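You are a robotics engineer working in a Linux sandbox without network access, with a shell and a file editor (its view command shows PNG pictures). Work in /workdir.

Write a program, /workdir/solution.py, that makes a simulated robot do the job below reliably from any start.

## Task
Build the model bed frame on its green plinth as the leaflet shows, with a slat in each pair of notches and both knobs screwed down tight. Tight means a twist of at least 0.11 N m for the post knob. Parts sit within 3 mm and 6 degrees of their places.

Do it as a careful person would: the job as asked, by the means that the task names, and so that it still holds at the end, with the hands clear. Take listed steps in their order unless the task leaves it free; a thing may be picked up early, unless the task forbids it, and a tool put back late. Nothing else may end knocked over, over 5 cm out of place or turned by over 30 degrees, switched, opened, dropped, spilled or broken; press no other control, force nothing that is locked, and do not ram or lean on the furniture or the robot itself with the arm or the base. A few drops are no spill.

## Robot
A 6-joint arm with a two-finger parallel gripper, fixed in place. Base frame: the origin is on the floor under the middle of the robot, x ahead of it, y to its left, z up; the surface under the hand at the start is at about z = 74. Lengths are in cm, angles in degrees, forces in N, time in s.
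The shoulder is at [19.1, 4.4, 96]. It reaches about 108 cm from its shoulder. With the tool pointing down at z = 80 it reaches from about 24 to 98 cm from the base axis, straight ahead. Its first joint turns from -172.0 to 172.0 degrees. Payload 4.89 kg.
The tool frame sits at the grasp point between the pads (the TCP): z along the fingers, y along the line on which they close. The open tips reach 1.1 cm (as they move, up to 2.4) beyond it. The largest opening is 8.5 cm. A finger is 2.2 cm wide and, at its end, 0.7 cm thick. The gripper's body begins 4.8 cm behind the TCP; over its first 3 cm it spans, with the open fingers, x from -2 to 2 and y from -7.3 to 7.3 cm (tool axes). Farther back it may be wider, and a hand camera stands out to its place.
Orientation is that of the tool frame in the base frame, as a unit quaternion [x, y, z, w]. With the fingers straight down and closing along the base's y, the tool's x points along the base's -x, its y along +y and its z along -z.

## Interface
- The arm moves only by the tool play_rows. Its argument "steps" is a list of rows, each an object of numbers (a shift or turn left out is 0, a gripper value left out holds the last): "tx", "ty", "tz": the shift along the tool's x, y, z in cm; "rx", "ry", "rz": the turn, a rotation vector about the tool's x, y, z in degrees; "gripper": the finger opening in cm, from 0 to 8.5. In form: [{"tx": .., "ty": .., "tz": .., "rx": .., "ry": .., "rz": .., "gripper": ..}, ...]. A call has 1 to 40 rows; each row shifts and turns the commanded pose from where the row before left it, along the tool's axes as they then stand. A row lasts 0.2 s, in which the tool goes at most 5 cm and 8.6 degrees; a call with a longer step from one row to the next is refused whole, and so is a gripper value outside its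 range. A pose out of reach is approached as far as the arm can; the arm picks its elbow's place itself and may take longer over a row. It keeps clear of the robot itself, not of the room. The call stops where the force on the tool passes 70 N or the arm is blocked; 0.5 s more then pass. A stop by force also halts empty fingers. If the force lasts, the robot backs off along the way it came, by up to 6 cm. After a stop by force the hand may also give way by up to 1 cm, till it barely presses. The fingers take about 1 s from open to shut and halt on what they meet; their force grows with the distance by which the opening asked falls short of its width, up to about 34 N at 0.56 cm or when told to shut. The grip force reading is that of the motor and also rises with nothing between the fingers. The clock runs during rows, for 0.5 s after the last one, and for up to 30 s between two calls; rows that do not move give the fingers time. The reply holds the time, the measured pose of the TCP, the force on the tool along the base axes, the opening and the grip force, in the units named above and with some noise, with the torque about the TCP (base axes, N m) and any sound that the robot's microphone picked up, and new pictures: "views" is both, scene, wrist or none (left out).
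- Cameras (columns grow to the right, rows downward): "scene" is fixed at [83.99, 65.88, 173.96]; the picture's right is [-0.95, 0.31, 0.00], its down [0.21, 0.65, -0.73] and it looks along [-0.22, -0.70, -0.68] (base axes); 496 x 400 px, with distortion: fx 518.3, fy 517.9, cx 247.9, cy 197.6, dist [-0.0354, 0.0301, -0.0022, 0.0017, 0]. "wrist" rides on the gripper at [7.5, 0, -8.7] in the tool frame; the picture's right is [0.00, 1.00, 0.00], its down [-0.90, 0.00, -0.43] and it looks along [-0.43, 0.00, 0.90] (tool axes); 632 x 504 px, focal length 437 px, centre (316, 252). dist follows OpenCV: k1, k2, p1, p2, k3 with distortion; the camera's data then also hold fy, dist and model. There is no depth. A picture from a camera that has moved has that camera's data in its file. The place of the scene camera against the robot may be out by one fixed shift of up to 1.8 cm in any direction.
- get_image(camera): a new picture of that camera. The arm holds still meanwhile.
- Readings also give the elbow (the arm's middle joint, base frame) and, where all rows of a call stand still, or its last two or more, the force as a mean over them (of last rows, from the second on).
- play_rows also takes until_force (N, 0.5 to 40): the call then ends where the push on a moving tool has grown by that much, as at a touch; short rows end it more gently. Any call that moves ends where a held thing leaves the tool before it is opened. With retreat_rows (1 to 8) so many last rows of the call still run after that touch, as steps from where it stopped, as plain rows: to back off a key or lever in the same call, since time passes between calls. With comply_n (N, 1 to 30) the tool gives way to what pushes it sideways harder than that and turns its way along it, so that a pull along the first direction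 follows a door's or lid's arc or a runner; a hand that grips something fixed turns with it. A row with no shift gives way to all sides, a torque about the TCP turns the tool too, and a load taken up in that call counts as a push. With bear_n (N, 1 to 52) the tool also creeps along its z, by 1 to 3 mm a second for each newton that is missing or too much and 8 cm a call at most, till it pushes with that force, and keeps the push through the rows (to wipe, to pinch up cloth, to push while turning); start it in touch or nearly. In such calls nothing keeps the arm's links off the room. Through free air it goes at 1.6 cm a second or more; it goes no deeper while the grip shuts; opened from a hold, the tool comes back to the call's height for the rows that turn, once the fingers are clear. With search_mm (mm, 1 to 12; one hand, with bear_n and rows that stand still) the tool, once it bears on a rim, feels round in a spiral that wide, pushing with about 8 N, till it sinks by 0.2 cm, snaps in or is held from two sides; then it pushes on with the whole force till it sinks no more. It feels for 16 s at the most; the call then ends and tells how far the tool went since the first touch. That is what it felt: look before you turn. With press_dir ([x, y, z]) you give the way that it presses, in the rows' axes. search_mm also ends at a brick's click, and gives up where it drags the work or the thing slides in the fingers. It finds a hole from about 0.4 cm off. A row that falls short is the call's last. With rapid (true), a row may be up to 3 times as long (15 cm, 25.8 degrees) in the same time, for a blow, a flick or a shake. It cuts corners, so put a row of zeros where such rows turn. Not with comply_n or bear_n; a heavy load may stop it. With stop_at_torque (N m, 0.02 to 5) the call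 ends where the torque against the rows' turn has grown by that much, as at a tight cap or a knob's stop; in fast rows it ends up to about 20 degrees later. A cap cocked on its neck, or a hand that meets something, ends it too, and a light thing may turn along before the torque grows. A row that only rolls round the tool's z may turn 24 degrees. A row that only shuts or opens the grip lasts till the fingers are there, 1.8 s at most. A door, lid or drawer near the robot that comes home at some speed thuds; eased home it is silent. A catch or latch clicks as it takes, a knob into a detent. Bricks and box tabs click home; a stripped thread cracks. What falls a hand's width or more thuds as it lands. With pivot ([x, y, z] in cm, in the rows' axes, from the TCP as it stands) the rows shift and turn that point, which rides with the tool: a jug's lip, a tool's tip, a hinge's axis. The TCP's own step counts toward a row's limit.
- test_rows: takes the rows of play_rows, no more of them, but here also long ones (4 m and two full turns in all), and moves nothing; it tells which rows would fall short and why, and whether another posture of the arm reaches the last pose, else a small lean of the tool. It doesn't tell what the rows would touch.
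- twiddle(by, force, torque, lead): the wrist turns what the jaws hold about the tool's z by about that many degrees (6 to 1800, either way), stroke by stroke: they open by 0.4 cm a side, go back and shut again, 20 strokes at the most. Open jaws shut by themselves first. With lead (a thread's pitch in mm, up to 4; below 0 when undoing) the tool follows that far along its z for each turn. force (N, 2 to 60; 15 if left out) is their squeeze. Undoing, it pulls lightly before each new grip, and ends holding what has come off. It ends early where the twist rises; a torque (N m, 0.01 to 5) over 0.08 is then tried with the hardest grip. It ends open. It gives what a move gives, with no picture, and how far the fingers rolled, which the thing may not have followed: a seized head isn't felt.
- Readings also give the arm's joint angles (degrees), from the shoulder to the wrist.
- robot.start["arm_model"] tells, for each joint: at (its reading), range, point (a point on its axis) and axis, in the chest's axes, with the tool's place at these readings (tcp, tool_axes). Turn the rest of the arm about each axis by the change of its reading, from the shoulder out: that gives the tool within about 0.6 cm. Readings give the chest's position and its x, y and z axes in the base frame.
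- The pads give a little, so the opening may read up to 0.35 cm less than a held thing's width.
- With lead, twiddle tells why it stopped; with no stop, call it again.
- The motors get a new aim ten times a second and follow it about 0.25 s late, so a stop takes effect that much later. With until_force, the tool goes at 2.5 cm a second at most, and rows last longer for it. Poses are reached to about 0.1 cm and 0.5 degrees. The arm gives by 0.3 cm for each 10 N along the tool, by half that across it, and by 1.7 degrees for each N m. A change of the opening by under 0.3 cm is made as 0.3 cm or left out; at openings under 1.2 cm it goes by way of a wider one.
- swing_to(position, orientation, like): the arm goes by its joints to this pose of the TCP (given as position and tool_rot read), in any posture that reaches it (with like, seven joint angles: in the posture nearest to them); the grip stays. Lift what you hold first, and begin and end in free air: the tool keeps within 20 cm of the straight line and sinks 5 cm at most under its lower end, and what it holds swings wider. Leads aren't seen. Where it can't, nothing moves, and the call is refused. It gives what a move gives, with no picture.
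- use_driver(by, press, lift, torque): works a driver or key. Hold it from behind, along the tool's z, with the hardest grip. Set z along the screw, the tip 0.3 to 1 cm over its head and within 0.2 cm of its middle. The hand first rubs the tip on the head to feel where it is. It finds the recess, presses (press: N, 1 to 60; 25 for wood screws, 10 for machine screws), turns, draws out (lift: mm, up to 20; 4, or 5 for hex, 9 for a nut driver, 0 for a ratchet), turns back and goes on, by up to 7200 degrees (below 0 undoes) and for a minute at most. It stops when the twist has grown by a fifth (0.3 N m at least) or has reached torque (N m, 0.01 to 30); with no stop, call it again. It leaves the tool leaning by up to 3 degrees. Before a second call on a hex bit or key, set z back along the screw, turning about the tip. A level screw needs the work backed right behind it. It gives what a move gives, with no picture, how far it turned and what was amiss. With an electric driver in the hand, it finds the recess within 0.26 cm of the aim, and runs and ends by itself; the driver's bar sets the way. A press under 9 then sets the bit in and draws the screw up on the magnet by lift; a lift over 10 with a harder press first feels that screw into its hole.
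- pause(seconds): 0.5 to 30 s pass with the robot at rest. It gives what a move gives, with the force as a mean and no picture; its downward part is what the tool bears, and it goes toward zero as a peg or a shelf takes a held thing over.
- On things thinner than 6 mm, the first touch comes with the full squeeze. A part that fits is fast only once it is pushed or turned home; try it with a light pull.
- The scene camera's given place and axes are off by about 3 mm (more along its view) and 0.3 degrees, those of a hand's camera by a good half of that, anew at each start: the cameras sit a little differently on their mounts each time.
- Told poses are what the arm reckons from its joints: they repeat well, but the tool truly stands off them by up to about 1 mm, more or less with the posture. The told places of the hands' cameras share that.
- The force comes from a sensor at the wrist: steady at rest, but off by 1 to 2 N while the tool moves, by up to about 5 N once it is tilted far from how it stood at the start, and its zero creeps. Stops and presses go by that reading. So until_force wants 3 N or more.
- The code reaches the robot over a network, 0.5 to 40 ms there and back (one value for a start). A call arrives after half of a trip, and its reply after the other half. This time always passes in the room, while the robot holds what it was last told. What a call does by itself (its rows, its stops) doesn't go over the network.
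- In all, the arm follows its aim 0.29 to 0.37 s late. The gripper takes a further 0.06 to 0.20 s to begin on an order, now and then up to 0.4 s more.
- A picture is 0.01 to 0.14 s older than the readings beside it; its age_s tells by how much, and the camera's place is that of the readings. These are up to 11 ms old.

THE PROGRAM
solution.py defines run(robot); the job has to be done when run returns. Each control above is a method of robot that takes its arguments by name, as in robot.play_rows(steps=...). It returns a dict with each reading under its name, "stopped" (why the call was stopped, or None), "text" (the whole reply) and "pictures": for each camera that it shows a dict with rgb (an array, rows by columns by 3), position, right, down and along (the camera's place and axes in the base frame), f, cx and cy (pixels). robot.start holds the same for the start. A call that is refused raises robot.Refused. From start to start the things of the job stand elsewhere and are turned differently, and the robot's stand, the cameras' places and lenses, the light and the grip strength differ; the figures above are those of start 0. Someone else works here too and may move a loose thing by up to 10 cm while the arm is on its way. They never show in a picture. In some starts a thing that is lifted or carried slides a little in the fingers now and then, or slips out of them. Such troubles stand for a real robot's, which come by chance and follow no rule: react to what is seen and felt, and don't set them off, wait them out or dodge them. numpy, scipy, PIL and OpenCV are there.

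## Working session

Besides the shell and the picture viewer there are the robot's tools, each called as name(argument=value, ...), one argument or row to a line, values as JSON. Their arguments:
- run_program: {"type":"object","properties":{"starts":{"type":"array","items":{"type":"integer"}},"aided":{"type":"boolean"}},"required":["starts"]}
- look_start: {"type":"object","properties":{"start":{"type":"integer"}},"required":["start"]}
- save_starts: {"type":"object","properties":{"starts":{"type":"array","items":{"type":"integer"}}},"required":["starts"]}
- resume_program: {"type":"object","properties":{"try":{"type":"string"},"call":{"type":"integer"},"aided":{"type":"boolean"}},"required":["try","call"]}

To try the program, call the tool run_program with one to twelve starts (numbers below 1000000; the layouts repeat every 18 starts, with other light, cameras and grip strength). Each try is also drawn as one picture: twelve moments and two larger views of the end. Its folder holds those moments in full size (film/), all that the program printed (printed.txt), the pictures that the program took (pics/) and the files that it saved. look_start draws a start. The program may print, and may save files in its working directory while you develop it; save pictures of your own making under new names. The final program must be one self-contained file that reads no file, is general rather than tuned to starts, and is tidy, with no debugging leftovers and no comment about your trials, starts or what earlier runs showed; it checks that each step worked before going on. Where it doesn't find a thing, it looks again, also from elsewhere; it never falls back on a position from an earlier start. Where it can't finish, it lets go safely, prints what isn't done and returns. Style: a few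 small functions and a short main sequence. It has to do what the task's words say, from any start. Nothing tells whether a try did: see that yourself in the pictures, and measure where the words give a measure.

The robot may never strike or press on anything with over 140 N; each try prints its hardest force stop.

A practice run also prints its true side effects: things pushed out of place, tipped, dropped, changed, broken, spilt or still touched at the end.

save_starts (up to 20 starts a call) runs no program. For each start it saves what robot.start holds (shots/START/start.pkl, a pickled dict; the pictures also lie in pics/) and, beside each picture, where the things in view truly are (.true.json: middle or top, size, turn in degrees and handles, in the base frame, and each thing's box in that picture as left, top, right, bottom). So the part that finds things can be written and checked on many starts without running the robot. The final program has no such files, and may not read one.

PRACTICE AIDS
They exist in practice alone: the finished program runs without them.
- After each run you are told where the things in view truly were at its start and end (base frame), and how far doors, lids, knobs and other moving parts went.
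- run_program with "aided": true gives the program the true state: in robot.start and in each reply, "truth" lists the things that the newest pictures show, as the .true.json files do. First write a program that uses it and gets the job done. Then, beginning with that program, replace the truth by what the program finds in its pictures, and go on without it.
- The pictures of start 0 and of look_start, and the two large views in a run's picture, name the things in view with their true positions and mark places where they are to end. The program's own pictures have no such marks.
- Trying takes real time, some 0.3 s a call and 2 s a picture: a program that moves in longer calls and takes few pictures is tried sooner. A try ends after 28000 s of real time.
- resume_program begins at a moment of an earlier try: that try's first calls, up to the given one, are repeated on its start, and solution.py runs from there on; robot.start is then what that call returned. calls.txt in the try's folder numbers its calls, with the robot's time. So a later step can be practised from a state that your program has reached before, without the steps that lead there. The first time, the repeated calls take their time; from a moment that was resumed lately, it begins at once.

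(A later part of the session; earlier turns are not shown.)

```bash
cd /workdir; mkdir -p dev; cat > dev/core.py <<'E'
"""Builds the model bed frame: headboard, footboard, rails, beam, slats, knobs."""
import itertools

import cv2
import numpy as np
from numpy.linalg import inv, norm
from scipy.optimize import least_squares
from scipy.spatial.transform import Rotation

TABLE = 74.0
X, Y, Z = np.eye(3)


# ---------------------------------------------------------------- geometry

def pose(shift=(0, 0, 0), turn=(0, 0, 0)):
    """A 4x4 pose from a shift (cm) and a rotation vector (degrees)."""
    T = np.eye(4)
    T[:3, :3] = Rotation.from_rotvec(np.array(turn, float), degrees=True).as_matrix()
    T[:3, 3] = shift
    return T


def frame(origin, x, z):
    T = np.eye(4)
    T[:3] = np.c_[x, np.cross(z, x), z, origin]
    return T


def turn_of(T):
    return Rotation.from_matrix(T[:3, :3]).as_rotvec(degrees=True)


def apply(T, points):
    return points @ T[:3, :3].T + T[:3, 3]


def unit(v):
    return v / norm(v, axis=-1, keepdims=True)


def heading(degrees):
    return pose(turn=degrees * Z)[:3, 0]


def looking_down(position, yaw):
    """The tool pointing down, its camera looking toward the given heading."""
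    return frame(position, -heading(yaw), -Z)


# ---------------------------------------------------------------- arm

BASE, SIDE_STEP, HAND_LENGTH, WRIST_LENGTH, ARM_LENGTH = np.array([6.0, 0, 96]), 13.4, 24.2, 10.0, 81.7


def wrist(position, z):
    """The arm's stretch, and the tool's x at a wrist roll of zero."""
    centre = position - HAND_LENGTH * z - BASE
    swing = np.arctan2(centre[1], centre[0]) - np.arcsin(SIDE_STEP / norm(centre[:2]))
    left = np.array([-np.sin(swing), np.cos(swing), 0])
    back = unit(np.cross(left, z))
    return norm(centre + WRIST_LENGTH * back - SIDE_STEP * left), back


def roll_of(T):
    back = wrist(T[:3, 3], T[:3, 2])[1]
    return np.degrees(np.arctan2(-back @ T[:3, 1], back @ T[:3, 0]))


def reachable(T, spare=0.3):
    return 35 < wrist(T[:3, 3], T[:3, 2])[0] < ARM_LENGTH - spare and abs(roll_of(T)) < 171


def between(A, B, step=4.0, angle=7.0):
    """Poses along the straight way from A to B, the wrist rolling within its range."""
    a, b = roll_of(A), roll_of(B)
    swept = norm(turn_of(inv(A) @ B))
    count = int(max(norm(B[:3, 3] - A[:3, 3]) / step, max(swept, abs(b - a)) / angle)) + 1
    while True:
        way = [A]
        for s in np.arange(1, count + 1) / count:
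            mixed = A + s * (B - A)
            position, z = mixed[:3, 3], unit(mixed[:3, 2])
            way.append(frame(position, wrist(position, z)[1], z) @ pose(turn=(a + s * (b - a)) * Z))
        if all(norm(turn_of(inv(P) @ Q)) < 8.4 for P, Q in zip(way, way[1:])):
            return way[1:]
        count += 2


def row(step):
    return dict(zip(("tx", "ty", "tz", "rx", "ry", "rz"), map(float, [*step[:3, 3], *turn_of(step)])))


class Arm:
    def __init__(self, robot):
        self.robot = robot
        self.mount = np.eye(4)
        self.read(robot.start)

    def read(self, reply):
        self.reply = reply
        self.tool = pose(reply["position"], Rotation.from_quat(reply["tool_rot"]).as_rotvec(degrees=True))
        self.width = reply["grip_width"]
        return reply["stopped"]

    def play(self, rows, **options):
        return self.read(self.robot.play_rows(steps=rows, **options))

    def move(self, *goals, step=4.0, **options):
        """Goes through the goals; returns why it was stopped, if it was."""
        way = [self.tool]
        for goal in goals:
            way += between(way[-1], goal, step)
        rows = [row(inv(A) @ B) for A, B in zip(way, way[1:])]
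        for first in range(0, len(rows), 40):
            if self.play(rows[first:first + 40], **options):
                return self.reply["stopped"]

    def grip(self, opening):
        self.play([{"gripper": float(opening)}])

    def look(self):
        return View(self.robot.get_image(camera="wrist")["pictures"]["wrist"], self)


class View:
    def __init__(self, picture, arm):
        self.rgb = picture["rgb"]
        self.told = frame(picture["position"], picture["right"], picture["along"])
        self.f, self.centre = picture["f"], np.array([picture["cx"], picture["cy"]])
        self.tool, self.width = arm.tool, arm.width
E
cat > dev/exp_survey.py <<'E'

import pickle
def run(robot):
    arm = Arm(robot)
    out=[]
    def snap(tag):
        o=robot.get_image(camera='wrist'); out.append(dict(tag=tag,pic=o['pictures']['wrist'],tool=arm.tool,width=arm.width,truth=o['truth']))
    t=[x for x in robot.start['truth'] if 'plinth' in x['name']][0]
    c=np.array(t['centre']); az=np.degrees(np.arctan2(c[1],c[0]))
    arm.move(pose((0,0,8))@arm.tool)
    for d,r in ((-42,66),(-22,50),(0,66),(20,50),(38,66)):
        s=arm.move(looking_down(r*heading(az+d)+115*Z,az+d)); snap('survey')
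        if s: print(s)
    for d,h in ((135,98),(45,94),(-45,98),(-135,94)):
        T=looking_down(np.r_[c[:2],h],az+d-10)
        s=arm.move(T); snap('calib')
        if s or abs(roll_of(arm.tool)-arm.reply['joint angles'][-1])>1: print(s,roll_of(arm.tool),arm.reply['joint angles'],reachable(T))
    pickle.dump(out,open('pics.pkl','wb'))
E
cat dev/core.py dev/exp_survey.py > solution.py
python3 - <<'E'
import sys,pickle; sys.path.insert(0,'dev')
from core import *
for i in range(18):
    s=pickle.load(open(f'shots/{i}/start.pkl','rb')); p=s['pictures']['wrist']
    T=pose(s['position'],Rotation.from_quat(s['tool_rot']).as_rotvec(degrees=True))
    M=inv(T)@frame(p['position'],p['right'],p['along'])
    g=p['rgb'].mean(2)
    print(i,M[:3,3].round(2),turn_of(M).round(2),round(roll_of(T),1),s['joint angles'][-1],s['arm_model']['point'][0])
E
```

```text
0 [ 7.64 -0.05 -8.77] [-20.03 -20.04  88.34] -71.4 -71.3 [6.0, 0.0, 0.0]
1 [ 7.41 -0.16 -8.79] [-20.02 -20.    88.47] -64.3 -64.3 [6.0, 0.0, 0.0]
2 [ 7.4  -0.06 -8.76] [-19.92 -19.9   88.36] -77.4 -77.4 [6.0, 0.0, 0.0]
3 [ 7.64 -0.16 -8.77] [-20.05 -19.87  88.35] -75.3 -75.3 [6.0, 0.0, 0.0]
4 [ 7.38  0.05 -8.75] [-19.96 -19.91  88.36] -81.9 -81.9 [6.0, 0.0, 0.0]
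5 [ 7.44  0.15 -8.75] [-19.99 -20.01  88.39] -24.3 -24.4 [6.0, 0.0, 0.0]
6 [ 7.34 -0.07 -8.77] [-19.93 -19.93  88.57] -28.2 -28.2 [6.0, 0.0, 0.0]
7 [ 7.45  0.19 -8.77] [-19.98 -19.97  88.41] -60.1 -60.1 [6.0, 0.0, 0.0]
8 [ 7.42 -0.1  -8.75] [-20.04 -19.97  88.35] -49.1 -49.1 [6.0, 0.0, 0.0]
9 [ 7.39  0.17 -8.76] [-20.13 -20.13  88.32] -2.4 -2.3 [6.0, 0.0, 0.0]
10 [ 7.52  0.19 -8.74] [-20.03 -19.94  88.33] -21.9 -21.9 [6.0, 0.0, 0.0]
11 [ 7.45 -0.15 -8.76] [-19.99 -20.01  88.48] -8.9 -9.0 [6.0, 0.0, 0.0]
12 [ 7.47  0.16 -8.78] [-19.89 -19.98  88.34] -86.5 -86.5 [6.0, 0.0, 0.0]
13 [ 7.44  0.09 -8.77] [-19.88 -19.99  88.36] -82.9 -82.9 [6.0, 0.0, 0.0]
14 [ 7.37 -0.08 -8.77] [-20.07 -19.99  88.41] -73.7 -73.6 [6.0, 0.0, 0.0]
15 [ 7.65 -0.07 -8.77] [-19.98 -19.92  88.41] -8.0 -8.0 [6.0, 0.0, 0.0]
16 [ 7.65 -0.1  -8.78] [-19.96 -19.97  88.38] -76.3 -76.3 [6.0, 0.0, 0.0]
17 [ 7.37 -0.08 -8.74] [-19.94 -19.95  88.42] -31.1 -31.0 [6.0, 0.0, 0.0]
```

run_program(
  starts=[0,1,2],
  aided=true,
)

```text
start 0: the program ran to its end; ended at 29 s after 19 calls; force stops 0; side effects: none; picture: runs/009_start0/film.png
truly, at the start (base frame, cm): model plinth middle [60.9, -37.0, 74.9], turned -49.0 degrees; model headboard middle [91.2, -9.8, 80.8], turned -128.0 degrees; model footboard middle [39.0, -41.1, 77.6], turned -121.0 degrees; side rail middle [78.0, -22.6, 75.5], turned 137.0 degrees; side rail middle [82.9, -18.3, 75.5], turned 126.0 degrees; center beam middle [48.4, -22.1, 74.8], turned -139.0 degrees; bed slat middle [23.8, -42.6, 74.4], turned 92.0 degrees; bed slat middle [27.2, -66.6, 74.4], turned -138.0 degrees; bed slat middle [38.3, -23.6, 74.4], turned -45.0 degrees; bed slat middle [51.6, -56.6, 74.4], turned 63.0 degrees; bed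 slat middle [39.3, -69.2, 74.4], turned -138.0 degrees; bed slat middle [29.8, -53.1, 74.4], turned -30.0 degrees; post knob middle [71.5, 1.5, 75.4], turned 132.0 degrees; post knob middle [80.2, 0.0, 75.4], turned -129.0 degrees
truly, at the end (base frame, cm): model plinth middle [60.9, -37.0, 74.9], turned -49.0 degrees; model headboard middle [91.2, -9.8, 80.8], turned -128.0 degrees; model footboard middle [39.0, -41.1, 77.6], turned -121.0 degrees; side rail middle [78.0, -22.6, 75.5], turned 137.0 degrees; side rail middle [82.9, -18.3, 75.5], turned 126.0 degrees; center beam middle [48.4, -22.1, 74.8], turned -139.0 degrees; bed slat middle [23.8, -42.6, 74.4], turned 92.0 degrees; bed slat middle [27.2, -66.6, 74.4], turned -138.0 degrees; bed slat middle [38.3, -23.6, 74.4], turned -45.0 degrees; bed slat middle [51.6, -56.6, 74.4], turned 63.0 degrees; bed slat middle [39.3, -69.2, 74.4], turned -138.0 degrees; bed slat middle [29.8, -53.1, 74.4], turned -30.0 degrees; post knob middle [71.5, 1.5, 75.4], turned 132.0 degrees; post knob middle [80.2, 0.0, 75.4], turned -129.0 degrees; bed frame leaflet middle [78.8, -61.2, 87.3], turned -129.0 degrees

start 1: the program ran to its end; ended at 28 s after 19 calls; force stops 0; side effects: none; picture: runs/009_start1/film.png
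truly, at the start (base frame, cm): model plinth middle [64.9, -32.2, 74.9], turned 142.0 degrees; model headboard middle [91.3, -20.5, 80.8], turned -142.0 degrees; model footboard middle [43.8, -45.4, 77.6], turned 138.0 degrees; side rail middle [74.6, -17.2, 75.5], turned 136.0 degrees; side rail middle [95.5, -5.4, 75.5], turned 146.0 degrees; center beam middle [46.0, -20.5, 74.8], turned -147.0 degrees; bed slat middle [35.3, -40.0, 74.4], turned 126.0 degrees; bed slat middle [27.9, -47.1, 74.4], turned 45.0 degrees; bed slat middle [28.4, -57.0, 74.4], turned -140.0 degrees; bed slat middle [43.0, -67.4, 74.4], turned 46.0 degrees; bed slat middle [51.6, -55.5, 74.4], turned 47.0 degrees; bed slat middle [19.6, -61.5, 74.4], turned -158.0 degrees; post knob middle [64.8, 2.9, 75.4], turned -154.0 degrees; post knob middle [62.3, -3.0, 75.4], turned -154.0 degrees
truly, at the end (base frame, cm): model plinth middle [64.9, -32.2, 74.9], turned 142.0 degrees; model headboard middle [91.3, -20.5, 80.8], turned -142.0 degrees; model footboard middle [43.8, -45.4, 77.6], turned 138.0 degrees; side rail middle [74.6, -17.2, 75.5], turned 136.0 degrees; side rail middle [95.5, -5.4, 75.5], turned 146.0 degrees; center beam middle [46.0, -20.5, 74.8], turned -147.0 degrees; bed slat middle [35.3, -40.0, 74.4], turned 126.0 degrees; bed slat middle [27.9, -47.1, 74.4], turned 45.0 degrees; bed slat middle [28.4, -57.0, 74.4], turned -140.0 degrees; bed slat middle [43.0, -67.4, 74.4], turned 46.0 degrees; bed slat middle [51.6, -55.5, 74.4], turned 47.0 degrees; bed slat middle [19.6, -61.5, 74.4], turned -158.0 degrees; post knob middle [64.8, 2.9, 75.4], turned -154.0 degrees; post knob middle [62.3, -3.0, 75.4], turned -154.0 degrees; bed frame leaflet middle [87.8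, -53.6, 87.3], turned -135.0 degrees

start 2: the program ran to its end; ended at 28 s after 19 calls; force stops 0; side effects: none; picture: runs/009_start2/film.png
truly, at the start (base frame, cm): model plinth middle [71.3, -44.3, 74.9], turned 139.0 degrees; model headboard middle [100.2, -27.3, 80.8], turned -134.0 degrees; model footboard middle [49.9, -54.0, 77.6], turned -113.0 degrees; side rail middle [81.0, -31.2, 75.5], turned 130.0 degrees; side rail middle [87.6, -30.2, 75.5], turned 138.0 degrees; center beam middle [62.2, -23.1, 74.8], turned -136.0 degrees; bed slat middle [41.2, -58.5, 74.4], turned -129.0 degrees; bed slat middle [28.2, -73.5, 74.4], turned -138.0 degrees; bed slat middle [30.5, -66.2, 74.4], turned -110.0 degrees; bed slat middle [67.7, -72.8, 74.4], turned 51.0 degrees; bed slat middle [53.5, -75.9, 74.4], turned -108.0 degrees; bed slat middle [37.4, -60.9, 74.4], turned -136.0 degrees; post knob middle [91.5, -15.8, 75.4], turned -1.0 degrees; post knob middle [88.2, -5.4, 75.4], turned -119.0 degrees
truly, at the end (base frame, cm): model plinth middle [71.3, -44.3, 74.9], turned 139.0 degrees; model headboard middle [100.2, -27.3, 80.8], turned -134.0 degrees; model footboard middle [49.9, -54.0, 77.6], turned -113.0 degrees; side rail middle [81.0, -31.2, 75.5], turned 130.0 degrees; side rail middle [87.6, -30.2, 75.5], turned 138.0 degrees; center beam middle [62.2, -23.1, 74.8], turned -136.0 degrees; bed slat middle [41.2, -58.5, 74.4], turned -129.0 degrees; bed slat middle [28.2, -73.5, 74.4], turned -138.0 degrees; bed slat middle [30.5, -66.2, 74.4], turned -110.0 degrees; bed slat middle [67.7, -72.8, 74.4], turned 51.0 degrees; bed slat middle [53.5, -75.9, 74.4], turned -108.0 degrees; bed slat middle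 [37.4, -60.9, 74.4], turned -136.0 degrees; post knob middle [91.5, -15.8, 75.4], turned -1.0 degrees; post knob middle [88.2, -5.4, 75.4], turned -119.0 degrees; bed frame leaflet middle [96.2, -63.2, 87.3], turned -142.0 degrees
```

run_program(
  starts=[3,4,5,6,7,8,9,10],
  aided=true,
)

```text
start 3: the program ran to its end; ended at 27 s after 19 calls; force stops 0; side effects: none; picture: runs/010_start3/film.png
truly, at the start (base frame, cm): model plinth middle [66.1, -34.0, 74.9], turned -136.0 degrees; model headboard middle [93.6, -4.2, 80.8], turned 10.0 degrees; model footboard middle [51.8, -47.2, 77.6], turned 45.0 degrees; side rail middle [77.4, -16.8, 75.5], turned 141.0 degrees; side rail middle [79.5, -10.0, 75.5], turned -41.0 degrees; center beam middle [52.1, -21.7, 74.8], turned -133.0 degrees; bed slat middle [41.9, -46.3, 74.4], turned 38.0 degrees; bed slat middle [55.8, -24.1, 74.4], turned 142.0 degrees; bed slat middle [31.6, -48.9, 74.4], turned -124.0 degrees; bed slat middle [60.1, -61.5, 74.4], turned 145.0 degrees; bed slat middle [50.3, -75.7, 74.4], turned 72.0 degrees; bed slat middle [44.8, -64.9, 74.4], turned 120.0 degrees; post knob middle [89.8, -20.4, 75.4], turned -130.0 degrees; post knob middle [80.0, 3.6, 75.4], turned -89.0 degrees
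truly, at the end (base frame, cm): model plinth middle [66.1, -34.0, 74.9], turned -136.0 degrees; model headboard middle [93.6, -4.2, 80.8], turned 10.0 degrees; model footboard middle [51.8, -47.2, 77.6], turned 45.0 degrees; side rail middle [77.4, -16.8, 75.5], turned 141.0 degrees; side rail middle [79.5, -10.0, 75.5], turned -41.0 degrees; center beam middle [52.1, -21.7, 74.8], turned -133.0 degrees; bed slat middle [41.9, -46.3, 74.4], turned 38.0 degrees; bed slat middle [55.8, -24.1, 74.4], turned 142.0 degrees; bed slat middle [31.6, -48.9, 74.4], turned -124.0 degrees; bed slat middle [60.1, -61.5, 74.4], turned 145.0 degrees; bed slat middle [50.3, -75.7, 74.4], turned 72.0 degrees; bed slat middle [44.8, -64.9, 74.4], turned 120.0 degrees; post knob middle [89.8, -20.4, 75.4], turned -130.0 degrees; post knob middle [80.0, 3.6, 75.4], turned -89.0 degrees; bed frame leaflet middle [88.6, -57.8, 87.3], turned -130.0 degrees

start 4: the program ran to its end; ended at 27 s after 19 calls; force stops 0; side effects: none; picture: runs/010_start4/film.png
truly, at the start (base frame, cm): model plinth middle [62.6, -29.9, 74.9], turned -128.0 degrees; model headboard middle [99.3, -13.3, 80.8], turned -94.0 degrees; model footboard middle [46.7, -51.5, 77.6], turned 100.0 degrees; side rail middle [75.7, -15.6, 75.5], turned 134.0 degrees; side rail middle [83.4, -14.2, 75.5], turned -40.0 degrees; center beam middle [41.4, -28.5, 74.8], turned -133.0 degrees; bed slat middle [29.8, -45.2, 74.4], turned 55.0 degrees; bed slat middle [45.8, -66.5, 74.4], turned -130.0 degrees; bed slat middle [26.9, -49.8, 74.4], turned -131.0 degrees; bed slat middle [37.6, -69.9, 74.4], turned -111.0 degrees; bed slat middle [54.7, -60.0, 74.4], turned -52.0 degrees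; bed slat middle [19.2, -56.3, 74.4], turned 70.0 degrees; post knob middle [83.1, -2.5, 75.4], turned 148.0 degrees; post knob middle [75.1, -0.9, 75.4], turned -125.0 degrees
truly, at the end (base frame, cm): model plinth middle [62.6, -29.9, 74.9], turned -128.0 degrees; model headboard middle [99.3, -13.3, 80.8], turned -94.0 degrees; model footboard middle [46.7, -51.5, 77.6], turned 100.0 degrees; side rail middle [75.7, -15.6, 75.5], turned 134.0 degrees; side rail middle [83.4, -14.2, 75.5], turned -40.0 degrees; center beam middle [41.4, -28.5, 74.8], turned -133.0 degrees; bed slat middle [29.8, -45.2, 74.4], turned 55.0 degrees; bed slat middle [45.8, -66.5, 74.4], turned -130.0 degrees; bed slat middle [26.9, -49.8, 74.4], turned -131.0 degrees; bed slat middle [37.6, -69.9, 74.4], turned -111.0 degrees; bed slat middle [54.7, -60.0, 74.4], turned -52.0 degrees; bed slat middle [19.2, -56.3, 74.4], turned 70.0 degrees; post knob middle [83.1, -2.5, 75.4], turned 148.0 degrees; post knob middle [75.1, -0.9, 75.4], turned -125.0 degrees; bed frame leaflet middle [83.8, -54.5, 87.3], turned -144.0 degrees

start 5: the program ran to its end; ended at 29 s after 19 calls; force stops 0; side effects: none; picture: runs/010_start5/film.png
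truly, at the start (base frame, cm): model plinth middle [65.0, -45.6, 74.9], turned -125.0 degrees; model headboard middle [98.5, -18.2, 80.8], turned -134.0 degrees; model footboard middle [52.4, -70.2, 77.6], turned -140.0 degrees; side rail middle [80.1, -12.3, 75.5], turned -127.0 degrees; side rail middle [83.9, -34.4, 75.5], turned 128.0 degrees; center beam middle [53.3, -35.3, 74.8], turned -135.0 degrees; bed slat middle [38.0, -58.3, 74.4], turned -130.0 degrees; bed slat middle [30.4, -64.0, 74.4], turned -118.0 degrees; bed slat middle [22.2, -74.8, 74.4], turned 48.0 degrees; bed slat middle [69.3, -68.0, 74.4], turned -30.0 degrees; bed slat middle [36.0, -78.8, 74.4], turned -139.0 degrees; bed slat middle [64.5, -86.8, 74.4], turned 168.0 degrees; post knob middle [83.5, -18.9, 75.4], turned -53.0 degrees; post knob middle [63.3, -21.9, 75.4], turned -56.0 degrees
truly, at the end (base frame, cm): model plinth middle [65.0, -45.6, 74.9], turned -125.0 degrees; model headboard middle [98.5, -18.2, 80.8], turned -134.0 degrees; model footboard middle [52.4, -70.2, 77.6], turned -140.0 degrees; side rail middle [80.1, -12.3, 75.5], turned -127.0 degrees; side rail middle [83.9, -34.4, 75.5], turned 128.0 degrees; center beam middle [53.3, -35.3, 74.8], turned -135.0 degrees; bed slat middle [38.0, -58.3, 74.4], turned -130.0 degrees; bed slat middle [30.4, -64.0, 74.4], turned -118.0 degrees; bed slat middle [22.2, -74.8, 74.4], turned 48.0 degrees; bed slat middle [69.3, -68.0, 74.4], turned -30.0 degrees; bed slat middle [36.0, -78.8, 74.4], turned -139.0 degrees; bed slat middle [64.5, -86.8, 74.4], turned 168.0 degrees; post knob middle [83.5, -18.9, 75.4], turned -53.0 degrees; post knob middle [63.3, -21.9, 75.4], turned -56.0 degrees; bed frame leaflet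 middle [92.6, -69.7, 87.3], turned -137.0 degrees

start 6: the program ran to its end; ended at 28 s after 19 calls; force stops 0; side effects: none; picture: runs/010_start6/film.png
truly, at the start (base frame, cm): model plinth middle [65.4, -35.9, 74.9], turned 133.0 degrees; model headboard middle [98.1, -14.2, 80.8], turned -172.0 degrees; model footboard middle [50.3, -55.0, 77.6], turned 28.0 degrees; side rail middle [77.0, -24.3, 75.5], turned 140.0 degrees; side rail middle [81.1, -19.9, 75.5], turned 142.0 degrees; center beam middle [46.8, -26.2, 74.8], turned 56.0 degrees; bed slat middle [34.6, -50.5, 74.4], turned -136.0 degrees; bed slat middle [35.5, -60.4, 74.4], turned -137.0 degrees; bed slat middle [24.4, -72.1, 74.4], turned 74.0 degrees; bed slat middle [56.0, -77.2, 74.4], turned 105.0 degrees; bed slat middle [29.8, -61.9, 74.4], turned 47.0 degrees; bed slat middle [44.0, -68.1, 74.4], turned -47.0 degrees; post knob middle [71.5, -6.1, 75.4], turned 40.0 degrees; post knob middle [64.8, -12.0, 75.4], turned 151.0 degrees
truly, at the end (base frame, cm): model plinth middle [65.4, -35.9, 74.9], turned 133.0 degrees; model headboard middle [98.1, -14.2, 80.8], turned -172.0 degrees; model footboard middle [50.3, -55.0, 77.6], turned 28.0 degrees; side rail middle [77.0, -24.3, 75.5], turned 140.0 degrees; side rail middle [81.1, -19.9, 75.5], turned 142.0 degrees; center beam middle [46.8, -26.2, 74.8], turned 56.0 degrees; bed slat middle [34.6, -50.5, 74.4], turned -136.0 degrees; bed slat middle [35.5, -60.4, 74.4], turned -137.0 degrees; bed slat middle [24.4, -72.1, 74.4], turned 74.0 degrees; bed slat middle [56.0, -77.2, 74.4], turned 105.0 degrees; bed slat middle [29.8, -61.9, 74.4], turned 47.0 degrees; bed slat middle [44.0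, -68.1, 74.4], turned -47.0 degrees; post knob middle [71.5, -6.1, 75.4], turned 40.0 degrees; post knob middle [64.8, -12.0, 75.4], turned 151.0 degrees; bed frame leaflet middle [93.2, -53.3, 87.3], turned -139.0 degrees

start 7: the program ran to its end; ended at 27 s after 19 calls; force stops 0; side effects: none; picture: runs/010_start7/film.png
truly, at the start (base frame, cm): model plinth middle [68.7, -41.6, 74.9], turned 137.0 degrees; model headboard middle [88.2, -1.8, 80.8], turned 79.0 degrees; model footboard middle [58.2, -55.6, 77.6], turned 41.0 degrees; side rail middle [81.1, -23.1, 75.5], turned 134.0 degrees; side rail middle [93.7, -26.4, 75.5], turned 119.0 degrees; center beam middle [75.2, -26.3, 74.8], turned -44.0 degrees; bed slat middle [52.5, -26.2, 74.4], turned 139.0 degrees; bed slat middle [28.1, -62.4, 74.4], turned -139.0 degrees; bed slat middle [38.6, -53.0, 74.4], turned -123.0 degrees; bed slat middle [53.3, -58.5, 74.4], turned 51.0 degrees; bed slat middle [53.7, -65.4, 74.4], turned -138.0 degrees; bed slat middle [54.3, -82.3, 74.4], turned -146.0 degrees; post knob middle [77.2, -12.9, 75.4], turned -164.0 degrees; post knob middle [69.1, -9.2, 75.4], turned -69.0 degrees
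truly, at the end (base frame, cm): model plinth middle [68.7, -41.6, 74.9], turned 137.0 degrees; model headboard middle [88.2, -1.8, 80.8], turned 79.0 degrees; model footboard middle [58.2, -55.6, 77.6], turned 41.0 degrees; side rail middle [81.1, -23.1, 75.5], turned 134.0 degrees; side rail middle [93.7, -26.4, 75.5], turned 119.0 degrees; center beam middle [75.2, -26.3, 74.8], turned -44.0 degrees; bed slat middle [52.5, -26.2, 74.4], turned 139.0 degrees; bed slat middle [28.1, -62.4, 74.4], turned -139.0 degrees; bed slat middle [38.6, -53.0, 74.4], turned -123.0 degrees; bed slat middle [53.3, -58.5, 74.4], turned 51.0 degrees; bed slat middle [53.7, -65.4, 74.4], turned -138.0 degrees; bed slat middle [54.3, -82.3, 74.4], turned -146.0 degrees; post knob middle [77.2, -12.9, 75.4], turned -164.0 degrees; post knob middle [69.1, -9.2, 75.4], turned -69.0 degrees; bed frame leaflet middle [94.7, -61.3, 87.3], turned -137.0 degrees

start 8: the program ran to its end; ended at 27 s after 19 calls; force stops 0; side effects: none; picture: runs/010_start8/film.png
truly, at the start (base frame, cm): model plinth middle [69.2, -24.5, 74.9], turned -47.0 degrees; model headboard middle [95.3, -12.9, 80.8], turned -143.0 degrees; model footboard middle [59.9, -42.4, 77.6], turned 15.0 degrees; side rail middle [97.0, -1.2, 75.5], turned -35.0 degrees; side rail middle [84.7, -15.8, 75.5], turned 131.0 degrees; center beam middle [51.7, -15.1, 74.8], turned -136.0 degrees; bed slat middle [33.8, -35.1, 74.4], turned 102.0 degrees; bed slat middle [20.5, -51.7, 74.4], turned 120.0 degrees; bed slat middle [32.3, -62.8, 74.4], turned 19.0 degrees; bed slat middle [54.7, -52.6, 74.4], turned -139.0 degrees; bed slat middle [40.3, -49.3, 74.4], turned -147.0 degrees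; bed slat middle [45.9, -65.5, 74.4], turned -134.0 degrees; post knob middle [79.1, -2.5, 75.4], turned 118.0 degrees; post knob middle [51.2, -10.3, 75.4], turned -32.0 degrees
truly, at the end (base frame, cm): model plinth middle [69.2, -24.5, 74.9], turned -47.0 degrees; model headboard middle [95.3, -12.9, 80.8], turned -143.0 degrees; model footboard middle [59.9, -42.4, 77.6], turned 15.0 degrees; side rail middle [97.0, -1.2, 75.5], turned -35.0 degrees; side rail middle [84.7, -15.8, 75.5], turned 131.0 degrees; center beam middle [51.7, -15.1, 74.8], turned -136.0 degrees; bed slat middle [33.8, -35.1, 74.4], turned 102.0 degrees; bed slat middle [20.5, -51.7, 74.4], turned 120.0 degrees; bed slat middle [32.3, -62.8, 74.4], turned 19.0 degrees; bed slat middle [54.7, -52.6, 74.4], turned -139.0 degrees; bed slat middle [40.3, -49.3, 74.4], turned -147.0 degrees; bed slat middle [45.9, -65.5, 74.4], turned -134.0 degrees; post knob middle [79.1, -2.5, 75.4], turned 118.0 degrees; post knob middle [51.2, -10.3, 75.4], turned -32.0 degrees; bed frame leaflet middle [90.9, -47.8, 87.3], turned -145.0 degrees

start 9: the program ran to its end; ended at 30 s after 19 calls; force stops 0; side effects: none; picture: runs/010_start9/film.png
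truly, at the start (base frame, cm): model plinth middle [66.7, -30.6, 74.9], turned 42.0 degrees; model headboard middle [92.6, -7.5, 80.8], turned -132.0 degrees; model footboard middle [54.0, -49.5, 77.6], turned 48.0 degrees; side rail middle [101.5, 2.6, 75.5], turned 94.0 degrees; side rail middle [85.8, -16.5, 75.5], turned -47.0 degrees; center beam middle [61.4, -11.4, 74.8], turned -142.0 degrees; bed slat middle [39.3, -39.3, 74.4], turned -167.0 degrees; bed slat middle [34.0, -59.8, 74.4], turned 49.0 degrees; bed slat middle [36.1, -52.9, 74.4], turned -120.0 degrees; bed slat middle [72.8, -46.4, 74.4], turned -56.0 degrees; bed slat middle [46.5, -76.3, 74.4], turned -140.0 degrees; bed slat middle [56.6, -61.1, 74.4], turned -137.0 degrees; post knob middle [73.8, -2.5, 75.4], turned -114.0 degrees; post knob middle [79.1, -0.4, 75.4], turned 52.0 degrees
truly, at the end (base frame, cm): model plinth middle [66.7, -30.6, 74.9], turned 42.0 degrees; model headboard middle [92.6, -7.5, 80.8], turned -132.0 degrees; model footboard middle [54.0, -49.5, 77.6], turned 48.0 degrees; side rail middle [101.5, 2.6, 75.5], turned 94.0 degrees; side rail middle [85.8, -16.5, 75.5], turned -47.0 degrees; center beam middle [61.4, -11.4, 74.8], turned -142.0 degrees; bed slat middle [39.3, -39.3, 74.4], turned -167.0 degrees; bed slat middle [34.0, -59.8, 74.4], turned 49.0 degrees; bed slat middle [36.1, -52.9, 74.4], turned -120.0 degrees; bed slat middle [72.8, -46.4, 74.4], turned -56.0 degrees; bed slat middle [46.5, -76.3, 74.4], turned -140.0 degrees; bed slat middle [56.6, -61.1, 74.4], turned -137.0 degrees; post knob middle [73.8, -2.5, 75.4], turned -114.0 degrees; post knob middle [79.1, -0.4, 75.4], turned 52.0 degrees; bed frame leaflet middle [94.1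, -56.1, 87.3], turned -134.0 degrees

start 10: the program ran to its end; ended at 28 s after 19 calls; force stops 0; side effects: none; picture: runs/010_start10/film.png
truly, at the start (base frame, cm): model plinth middle [71.0, -24.2, 74.9], turned -36.0 degrees; model headboard middle [95.2, 10.5, 80.8], turned -53.0 degrees; model footboard middle [61.9, -43.5, 77.6], turned 59.0 degrees; side rail middle [78.3, -3.9, 75.5], turned 135.0 degrees; side rail middle [100.3, -10.1, 75.5], turned 121.0 degrees; center beam middle [50.4, -12.4, 74.8], turned -139.0 degrees; bed slat middle [49.3, -29.6, 74.4], turned -146.0 degrees; bed slat middle [52.2, -57.7, 74.4], turned -124.0 degrees; bed slat middle [40.3, -31.9, 74.4], turned -107.0 degrees; bed slat middle [55.5, -46.9, 74.4], turned -138.0 degrees; bed slat middle [62.4, -59.5, 74.4], turned -135.0 degrees; bed slat middle [35.7, -45.4, 74.4], turned 74.0 degrees; post knob middle [81.5, 5.7, 75.4], turned -171.0 degrees; post knob middle [105.8, -2.4, 75.4], turned 35.0 degrees
truly, at the end (base frame, cm): model plinth middle [71.0, -24.2, 74.9], turned -36.0 degrees; model headboard middle [95.2, 10.5, 80.8], turned -53.0 degrees; model footboard middle [61.9, -43.5, 77.6], turned 59.0 degrees; side rail middle [78.3, -3.9, 75.5], turned 135.0 degrees; side rail middle [100.3, -10.1, 75.5], turned 121.0 degrees; center beam middle [50.4, -12.4, 74.8], turned -139.0 degrees; bed slat middle [49.3, -29.6, 74.4], turned -146.0 degrees; bed slat middle [52.2, -57.7, 74.4], turned -124.0 degrees; bed slat middle [40.3, -31.9, 74.4], turned -107.0 degrees; bed slat middle [55.5, -46.9, 74.4], turned -138.0 degrees; bed slat middle [62.4, -59.5, 74.4], turned -135.0 degrees; bed slat middle [35.7,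 -45.4, 74.4], turned 74.0 degrees; post knob middle [81.5, 5.7, 75.4], turned -171.0 degrees; post knob middle [105.8, -2.4, 75.4], turned 35.0 degrees; bed frame leaflet middle [89.4, -45.8, 87.3], turned -134.0 degrees
```

run_program(
  starts=[11,12,13,14,15,16,17],
  aided=true,
)

```text
start 11: the program ran to its end; ended at 29 s after 19 calls; force stops 0; side effects: none; picture: runs/011_start11/film.png
truly, at the start (base frame, cm): model plinth middle [60.7, -34.8, 74.9], turned -136.0 degrees; model headboard middle [77.3, -2.5, 80.8], turned -146.0 degrees; model footboard middle [34.8, -41.4, 77.6], turned 53.0 degrees; side rail middle [75.3, -21.6, 75.5], turned 130.0 degrees; side rail middle [79.0, -14.9, 75.5], turned 128.0 degrees; center beam middle [47.9, -20.6, 74.8], turned -141.0 degrees; bed slat middle [23.6, -63.2, 74.4], turned -132.0 degrees; bed slat middle [17.0, -45.6, 74.4], turned -50.0 degrees; bed slat middle [33.6, -55.0, 74.4], turned 45.0 degrees; bed slat middle [49.3, -62.9, 74.4], turned 134.0 degrees; bed slat middle [32.6, -63.7, 74.4], turned 52.0 degrees; post knob middle [91.5, -6.0, 75.4], turned -97.0 degrees; post knob middle [64.3, -6.3, 75.4], turned 118.0 degrees
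truly, at the end (base frame, cm): model plinth middle [60.7, -34.8, 74.9], turned -136.0 degrees; model headboard middle [77.3, -2.5, 80.8], turned -146.0 degrees; model footboard middle [34.8, -41.4, 77.6], turned 53.0 degrees; side rail middle [75.3, -21.6, 75.5], turned 130.0 degrees; side rail middle [79.0, -14.9, 75.5], turned 128.0 degrees; center beam middle [47.9, -20.6, 74.8], turned -141.0 degrees; bed slat middle [23.6, -63.2, 74.4], turned -132.0 degrees; bed slat middle [17.0, -45.6, 74.4], turned -50.0 degrees; bed slat middle [33.6, -55.0, 74.4], turned 45.0 degrees; bed slat middle [45.2, -53.9, 74.4], turned 172.0 degrees; bed slat middle [49.3, -62.9, 74.4], turned 134.0 degrees; bed slat middle [32.6, -63.7, 74.4], turned 52.0 degrees; post knob middle [91.5, -6.0, 75.4], turned -97.0 degrees; post knob middle [64.3, -6.3, 75.4], turned 118.0 degrees; bed frame leaflet middle [78.9, -57.2, 87.3], turned -133.0 degrees

start 12: the program ran to its end; ended at 27 s after 19 calls; force stops 0; side effects: none; picture: runs/011_start12/film.png
truly, at the start (base frame, cm): model plinth middle [65.2, -41.1, 74.9], turned -141.0 degrees; model headboard middle [90.0, -18.2, 80.8], turned -135.0 degrees; model footboard middle [45.7, -51.2, 77.6], turned 47.0 degrees; side rail middle [81.0, -26.6, 75.5], turned 134.0 degrees; side rail middle [83.0, -21.2, 75.5], turned 130.0 degrees; center beam middle [55.9, -25.9, 74.8], turned -141.0 degrees; bed slat middle [39.7, -53.4, 74.4], turned -128.0 degrees; bed slat middle [35.3, -59.2, 74.4], turned -151.0 degrees; bed slat middle [25.0, -64.7, 74.4], turned -126.0 degrees; bed slat middle [59.6, -75.4, 74.4], turned -133.0 degrees; bed slat middle [48.1, -76.4, 74.4], turned 80.0 degrees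; bed slat middle [66.8, -64.4, 74.4], turned 122.0 degrees; post knob middle [100.6, -17.5, 75.4], turned 125.0 degrees; post knob middle [67.1, -9.7, 75.4], turned -146.0 degrees
truly, at the end (base frame, cm): model plinth middle [65.2, -41.1, 74.9], turned -141.0 degrees; model headboard middle [90.0, -18.2, 80.8], turned -135.0 degrees; model footboard middle [45.7, -51.2, 77.6], turned 47.0 degrees; side rail middle [81.0, -26.6, 75.5], turned 134.0 degrees; side rail middle [83.0, -21.2, 75.5], turned 130.0 degrees; center beam middle [55.9, -25.9, 74.8], turned -141.0 degrees; bed slat middle [39.7, -53.4, 74.4], turned -128.0 degrees; bed slat middle [35.3, -59.2, 74.4], turned -151.0 degrees; bed slat middle [25.0, -64.7, 74.4], turned -126.0 degrees; bed slat middle [59.6, -75.4, 74.4], turned -133.0 degrees; bed slat middle [48.1, -76.4, 74.4], turned 80.0 degrees; bed slat middle [66.8, -64.4, 74.4], turned 122.0 degrees; post knob middle [100.6, -17.5, 75.4], turned 125.0 degrees; post knob middle [67.1, -9.7, 75.4], turned -146.0 degrees; bed frame leaflet middle [89.0, -65.1, 87.3], turned -141.0 degrees

start 13: the program ran to its end; ended at 27 s after 19 calls; force stops 0; side effects: none; picture: runs/011_start13/film.png
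truly, at the start (base frame, cm): model plinth middle [69.0, -29.3, 74.9], turned -135.0 degrees; model headboard middle [97.6, -11.9, 80.8], turned 41.0 degrees; model footboard middle [53.4, -45.3, 77.6], turned 47.0 degrees; side rail middle [79.8, -14.8, 75.5], turned 134.0 degrees; side rail middle [80.5, -7.5, 75.5], turned 130.0 degrees; center beam middle [47.2, -27.3, 74.8], turned -143.0 degrees; bed slat middle [38.4, -42.7, 74.4], turned -145.0 degrees; bed slat middle [21.5, -50.3, 74.4], turned -76.0 degrees; bed slat middle [34.1, -55.6, 74.4], turned -41.0 degrees; bed slat middle [72.6, -49.2, 74.4], turned 150.0 degrees; bed slat middle [44.3, -52.2, 74.4], turned -49.0 degrees; bed slat middle [47.8, -62.8, 74.4], turned -43.0 degrees; post knob middle [105.8, -22.6, 75.4], turned -168.0 degrees; post knob middle [84.8, 13.6, 75.4], turned -81.0 degrees
truly, at the end (base frame, cm): model plinth middle [69.0, -29.3, 74.9], turned -135.0 degrees; model headboard middle [97.6, -11.9, 80.8], turned 41.0 degrees; model footboard middle [53.4, -45.3, 77.6], turned 47.0 degrees; side rail middle [79.8, -14.8, 75.5], turned 134.0 degrees; side rail middle [80.5, -7.5, 75.5], turned 130.0 degrees; center beam middle [47.2, -27.3, 74.8], turned -143.0 degrees; bed slat middle [38.4, -42.7, 74.4], turned -145.0 degrees; bed slat middle [21.5, -50.3, 74.4], turned -76.0 degrees; bed slat middle [34.1, -55.6, 74.4], turned -41.0 degrees; bed slat middle [72.6, -49.2, 74.4], turned 150.0 degrees; bed slat middle [44.3, -52.2, 74.4], turned -49.0 degrees; bed slat middle [47.8, -62.8, 74.4], turned -43.0 degrees; post knob middle [105.8, -22.6, 75.4], turned -168.0 degrees; post knob middle [84.8, 13.6, 75.4], turned -81.0 degrees; bed frame leaflet middle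 [91.4, -55.7, 87.3], turned -139.0 degrees

start 14: the program ran to its end; ended at 27 s after 19 calls; force stops 0; side effects: none; picture: runs/011_start14/film.png
truly, at the start (base frame, cm): model plinth middle [68.7, -42.6, 74.9], turned -147.0 degrees; model headboard middle [88.7, -6.4, 80.8], turned -129.0 degrees; model footboard middle [52.5, -59.4, 77.6], turned 52.0 degrees; side rail middle [80.6, -24.9, 75.5], turned 131.0 degrees; side rail middle [81.5, -13.5, 75.5], turned 143.0 degrees; center beam middle [49.1, -33.8, 74.8], turned -154.0 degrees; bed slat middle [37.4, -53.6, 74.4], turned -132.0 degrees; bed slat middle [32.4, -55.8, 74.4], turned -126.0 degrees; bed slat middle [23.1, -62.2, 74.4], turned 3.0 degrees; bed slat middle [50.7, -67.1, 74.4], turned -139.0 degrees; bed slat middle [45.7, -68.1, 74.4], turned -134.0 degrees; bed slat middle [42.9, -71.5, 74.4], turned -140.0 degrees; post knob middle [66.1, -10.9, 75.4], turned 137.0 degrees; post knob middle [65.4, -18.2, 75.4], turned -47.0 degrees
truly, at the end (base frame, cm): model plinth middle [68.7, -42.6, 74.9], turned -147.0 degrees; model headboard middle [88.7, -6.4, 80.8], turned -129.0 degrees; model footboard middle [52.5, -59.4, 77.6], turned 52.0 degrees; side rail middle [80.6, -24.9, 75.5], turned 131.0 degrees; side rail middle [81.5, -13.5, 75.5], turned 143.0 degrees; center beam middle [49.1, -33.8, 74.8], turned -154.0 degrees; bed slat middle [37.4, -53.6, 74.4], turned -132.0 degrees; bed slat middle [32.4, -55.8, 74.4], turned -126.0 degrees; bed slat middle [23.1, -62.2, 74.4], turned 3.0 degrees; bed slat middle [50.7, -67.1, 74.4], turned -139.0 degrees; bed slat middle [45.7, -68.1, 74.4], turned -134.0 degrees; bed slat middle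 [42.9, -71.5, 74.4], turned -140.0 degrees; post knob middle [66.1, -10.9, 75.4], turned 137.0 degrees; post knob middle [65.4, -18.2, 75.4], turned -47.0 degrees; bed frame leaflet middle [89.4, -63.2, 87.3], turned -126.0 degrees

start 15: the program ran to its end; ended at 29 s after 19 calls; force stops 0; side effects: none; picture: runs/011_start15/film.png
truly, at the start (base frame, cm): model plinth middle [72.4, -40.1, 74.9], turned -149.0 degrees; model headboard middle [95.5, -16.4, 80.8], turned -130.0 degrees; model footboard middle [57.4, -61.9, 77.6], turned -119.0 degrees; side rail middle [85.4, -21.9, 75.5], turned 135.0 degrees; side rail middle [94.0, -3.2, 75.5], turned 141.0 degrees; center beam middle [62.5, -17.6, 74.8], turned 30.0 degrees; bed slat middle [39.8, -48.2, 74.4], turned -137.0 degrees; bed slat middle [35.5, -73.0, 74.4], turned -67.0 degrees; bed slat middle [46.8, -32.9, 74.4], turned 158.0 degrees; bed slat middle [32.3, -56.1, 74.4], turned 23.0 degrees; bed slat middle [48.4, -64.1, 74.4], turned -141.0 degrees; bed slat middle [46.4, -69.2, 74.4], turned -134.0 degrees; post knob middle [92.1, -22.5, 75.4], turned -98.0 degrees; post knob middle [79.7, -2.6, 75.4], turned 73.0 degrees
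truly, at the end (base frame, cm): model plinth middle [72.4, -40.1, 74.9], turned -149.0 degrees; model headboard middle [95.5, -16.4, 80.8], turned -130.0 degrees; model footboard middle [57.4, -61.9, 77.6], turned -119.0 degrees; side rail middle [85.4, -21.9, 75.5], turned 135.0 degrees; side rail middle [94.0, -3.2, 75.5], turned 141.0 degrees; center beam middle [62.5, -17.6, 74.8], turned 30.0 degrees; bed slat middle [39.8, -48.2, 74.4], turned -137.0 degrees; bed slat middle [35.5, -73.0, 74.4], turned -67.0 degrees; bed slat middle [46.8, -32.9, 74.4], turned 158.0 degrees; bed slat middle [32.3, -56.1, 74.4], turned 23.0 degrees; bed slat middle [48.4, -64.1, 74.4], turned -141.0 degrees; bed slat middle [46.4, -69.2, 74.4], turned -134.0 degrees; post knob middle [92.1, -22.5, 75.4], turned -98.0 degrees; post knob middle [79.7, -2.6, 75.4], turned 73.0 degrees; bed frame leaflet middle [89.4, -64.6, 87.3], turned -134.0 degrees

start 16: the program ran to its end; ended at 27 s after 19 calls; force stops 0; side effects: none; picture: runs/011_start16/film.png
truly, at the start (base frame, cm): model plinth middle [72.5, -32.9, 74.9], turned -135.0 degrees; model headboard middle [109.4, -19.9, 80.8], turned 57.0 degrees; model footboard middle [68.7, -66.0, 77.6], turned 37.0 degrees; side rail middle [91.8, -21.6, 75.5], turned 132.0 degrees; side rail middle [97.2, -18.4, 75.5], turned 135.0 degrees; center beam middle [56.4, -24.1, 74.8], turned 35.0 degrees; bed slat middle [57.2, -51.2, 74.4], turned -110.0 degrees; bed slat middle [40.5, -47.5, 74.4], turned -121.0 degrees; bed slat middle [29.0, -56.0, 74.4], turned -118.0 degrees; bed slat middle [73.6, -53.7, 74.4], turned 139.0 degrees; bed slat middle [42.8, -70.8, 74.4], turned -53.0 degrees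; bed slat middle [56.7, -65.8, 74.4], turned -149.0 degrees; post knob middle [76.0, -3.2, 75.4], turned 71.0 degrees; post knob middle [83.4, 2.3, 75.4], turned 164.0 degrees
truly, at the end (base frame, cm): model plinth middle [72.5, -32.9, 74.9], turned -135.0 degrees; model headboard middle [109.4, -19.9, 80.8], turned 57.0 degrees; model footboard middle [68.7, -66.0, 77.6], turned 37.0 degrees; side rail middle [91.8, -21.6, 75.5], turned 132.0 degrees; side rail middle [97.2, -18.4, 75.5], turned 135.0 degrees; center beam middle [56.4, -24.1, 74.8], turned 35.0 degrees; bed slat middle [57.2, -51.2, 74.4], turned -110.0 degrees; bed slat middle [40.5, -47.5, 74.4], turned -121.0 degrees; bed slat middle [29.0, -56.0, 74.4], turned -118.0 degrees; bed slat middle [73.6, -53.7, 74.4], turned 139.0 degrees; bed slat middle [42.8, -70.8, 74.4], turned -53.0 degrees; bed slat middle [56.7, -65.8, 74.4], turned -149.0 degrees; post knob middle [76.0, -3.2, 75.4], turned 71.0 degrees; post knob middle [83.4, 2.3, 75.4], turned 164.0 degrees; bed frame leaflet middle [100.7, -51.3, 87.3], turned -128.0 degrees

start 17: the program ran to its end; ended at 27 s after 19 calls; force stops 0; side effects: none; picture: runs/011_start17/film.png
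truly, at the start (base frame, cm): model plinth middle [69.7, -40.1, 74.9], turned -134.0 degrees; model headboard middle [96.3, -33.9, 80.8], turned 45.0 degrees; model footboard middle [55.9, -55.5, 77.6], turned 44.0 degrees; side rail middle [104.1, -16.5, 75.5], turned -11.0 degrees; side rail middle [82.8, -48.3, 75.5], turned 45.0 degrees; center beam middle [49.2, -39.6, 74.8], turned -134.0 degrees; bed slat middle [35.2, -64.0, 74.4], turned -155.0 degrees; bed slat middle [41.8, -57.1, 74.4], turned -117.0 degrees; bed slat middle [53.4, -30.7, 74.4], turned 134.0 degrees; bed slat middle [60.6, -68.2, 74.4], turned -131.0 degrees; bed slat middle [55.5, -71.4, 74.4], turned -153.0 degrees; bed slat middle [43.9, -82.5, 74.4], turned 110.0 degrees; post knob middle [88.7, -23.2, 75.4], turned -152.0 degrees; post knob middle [82.2, -16.0, 75.4], turned -136.0 degrees
truly, at the end (base frame, cm): model plinth middle [69.7, -40.1, 74.9], turned -134.0 degrees; model headboard middle [96.3, -33.9, 80.8], turned 45.0 degrees; model footboard middle [55.9, -55.5, 77.6], turned 44.0 degrees; side rail middle [104.1, -16.5, 75.5], turned -11.0 degrees; side rail middle [82.8, -48.3, 75.5], turned 45.0 degrees; center beam middle [49.2, -39.6, 74.8], turned -134.0 degrees; bed slat middle [35.2, -64.0, 74.4], turned -155.0 degrees; bed slat middle [41.8, -57.1, 74.4], turned -117.0 degrees; bed slat middle [53.4, -30.7, 74.4], turned 134.0 degrees; bed slat middle [60.6, -68.2, 74.4], turned -131.0 degrees; bed slat middle [55.5, -71.4, 74.4], turned -153.0 degrees; post knob middle [88.7, -23.2, 75.4], turned -152.0 degrees; post knob middle [82.2, -16.0, 75.4], turned -136.0 degrees; bed frame leaflet middle [92.5, -69.2, 87.3], turned -130.0 degrees
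```

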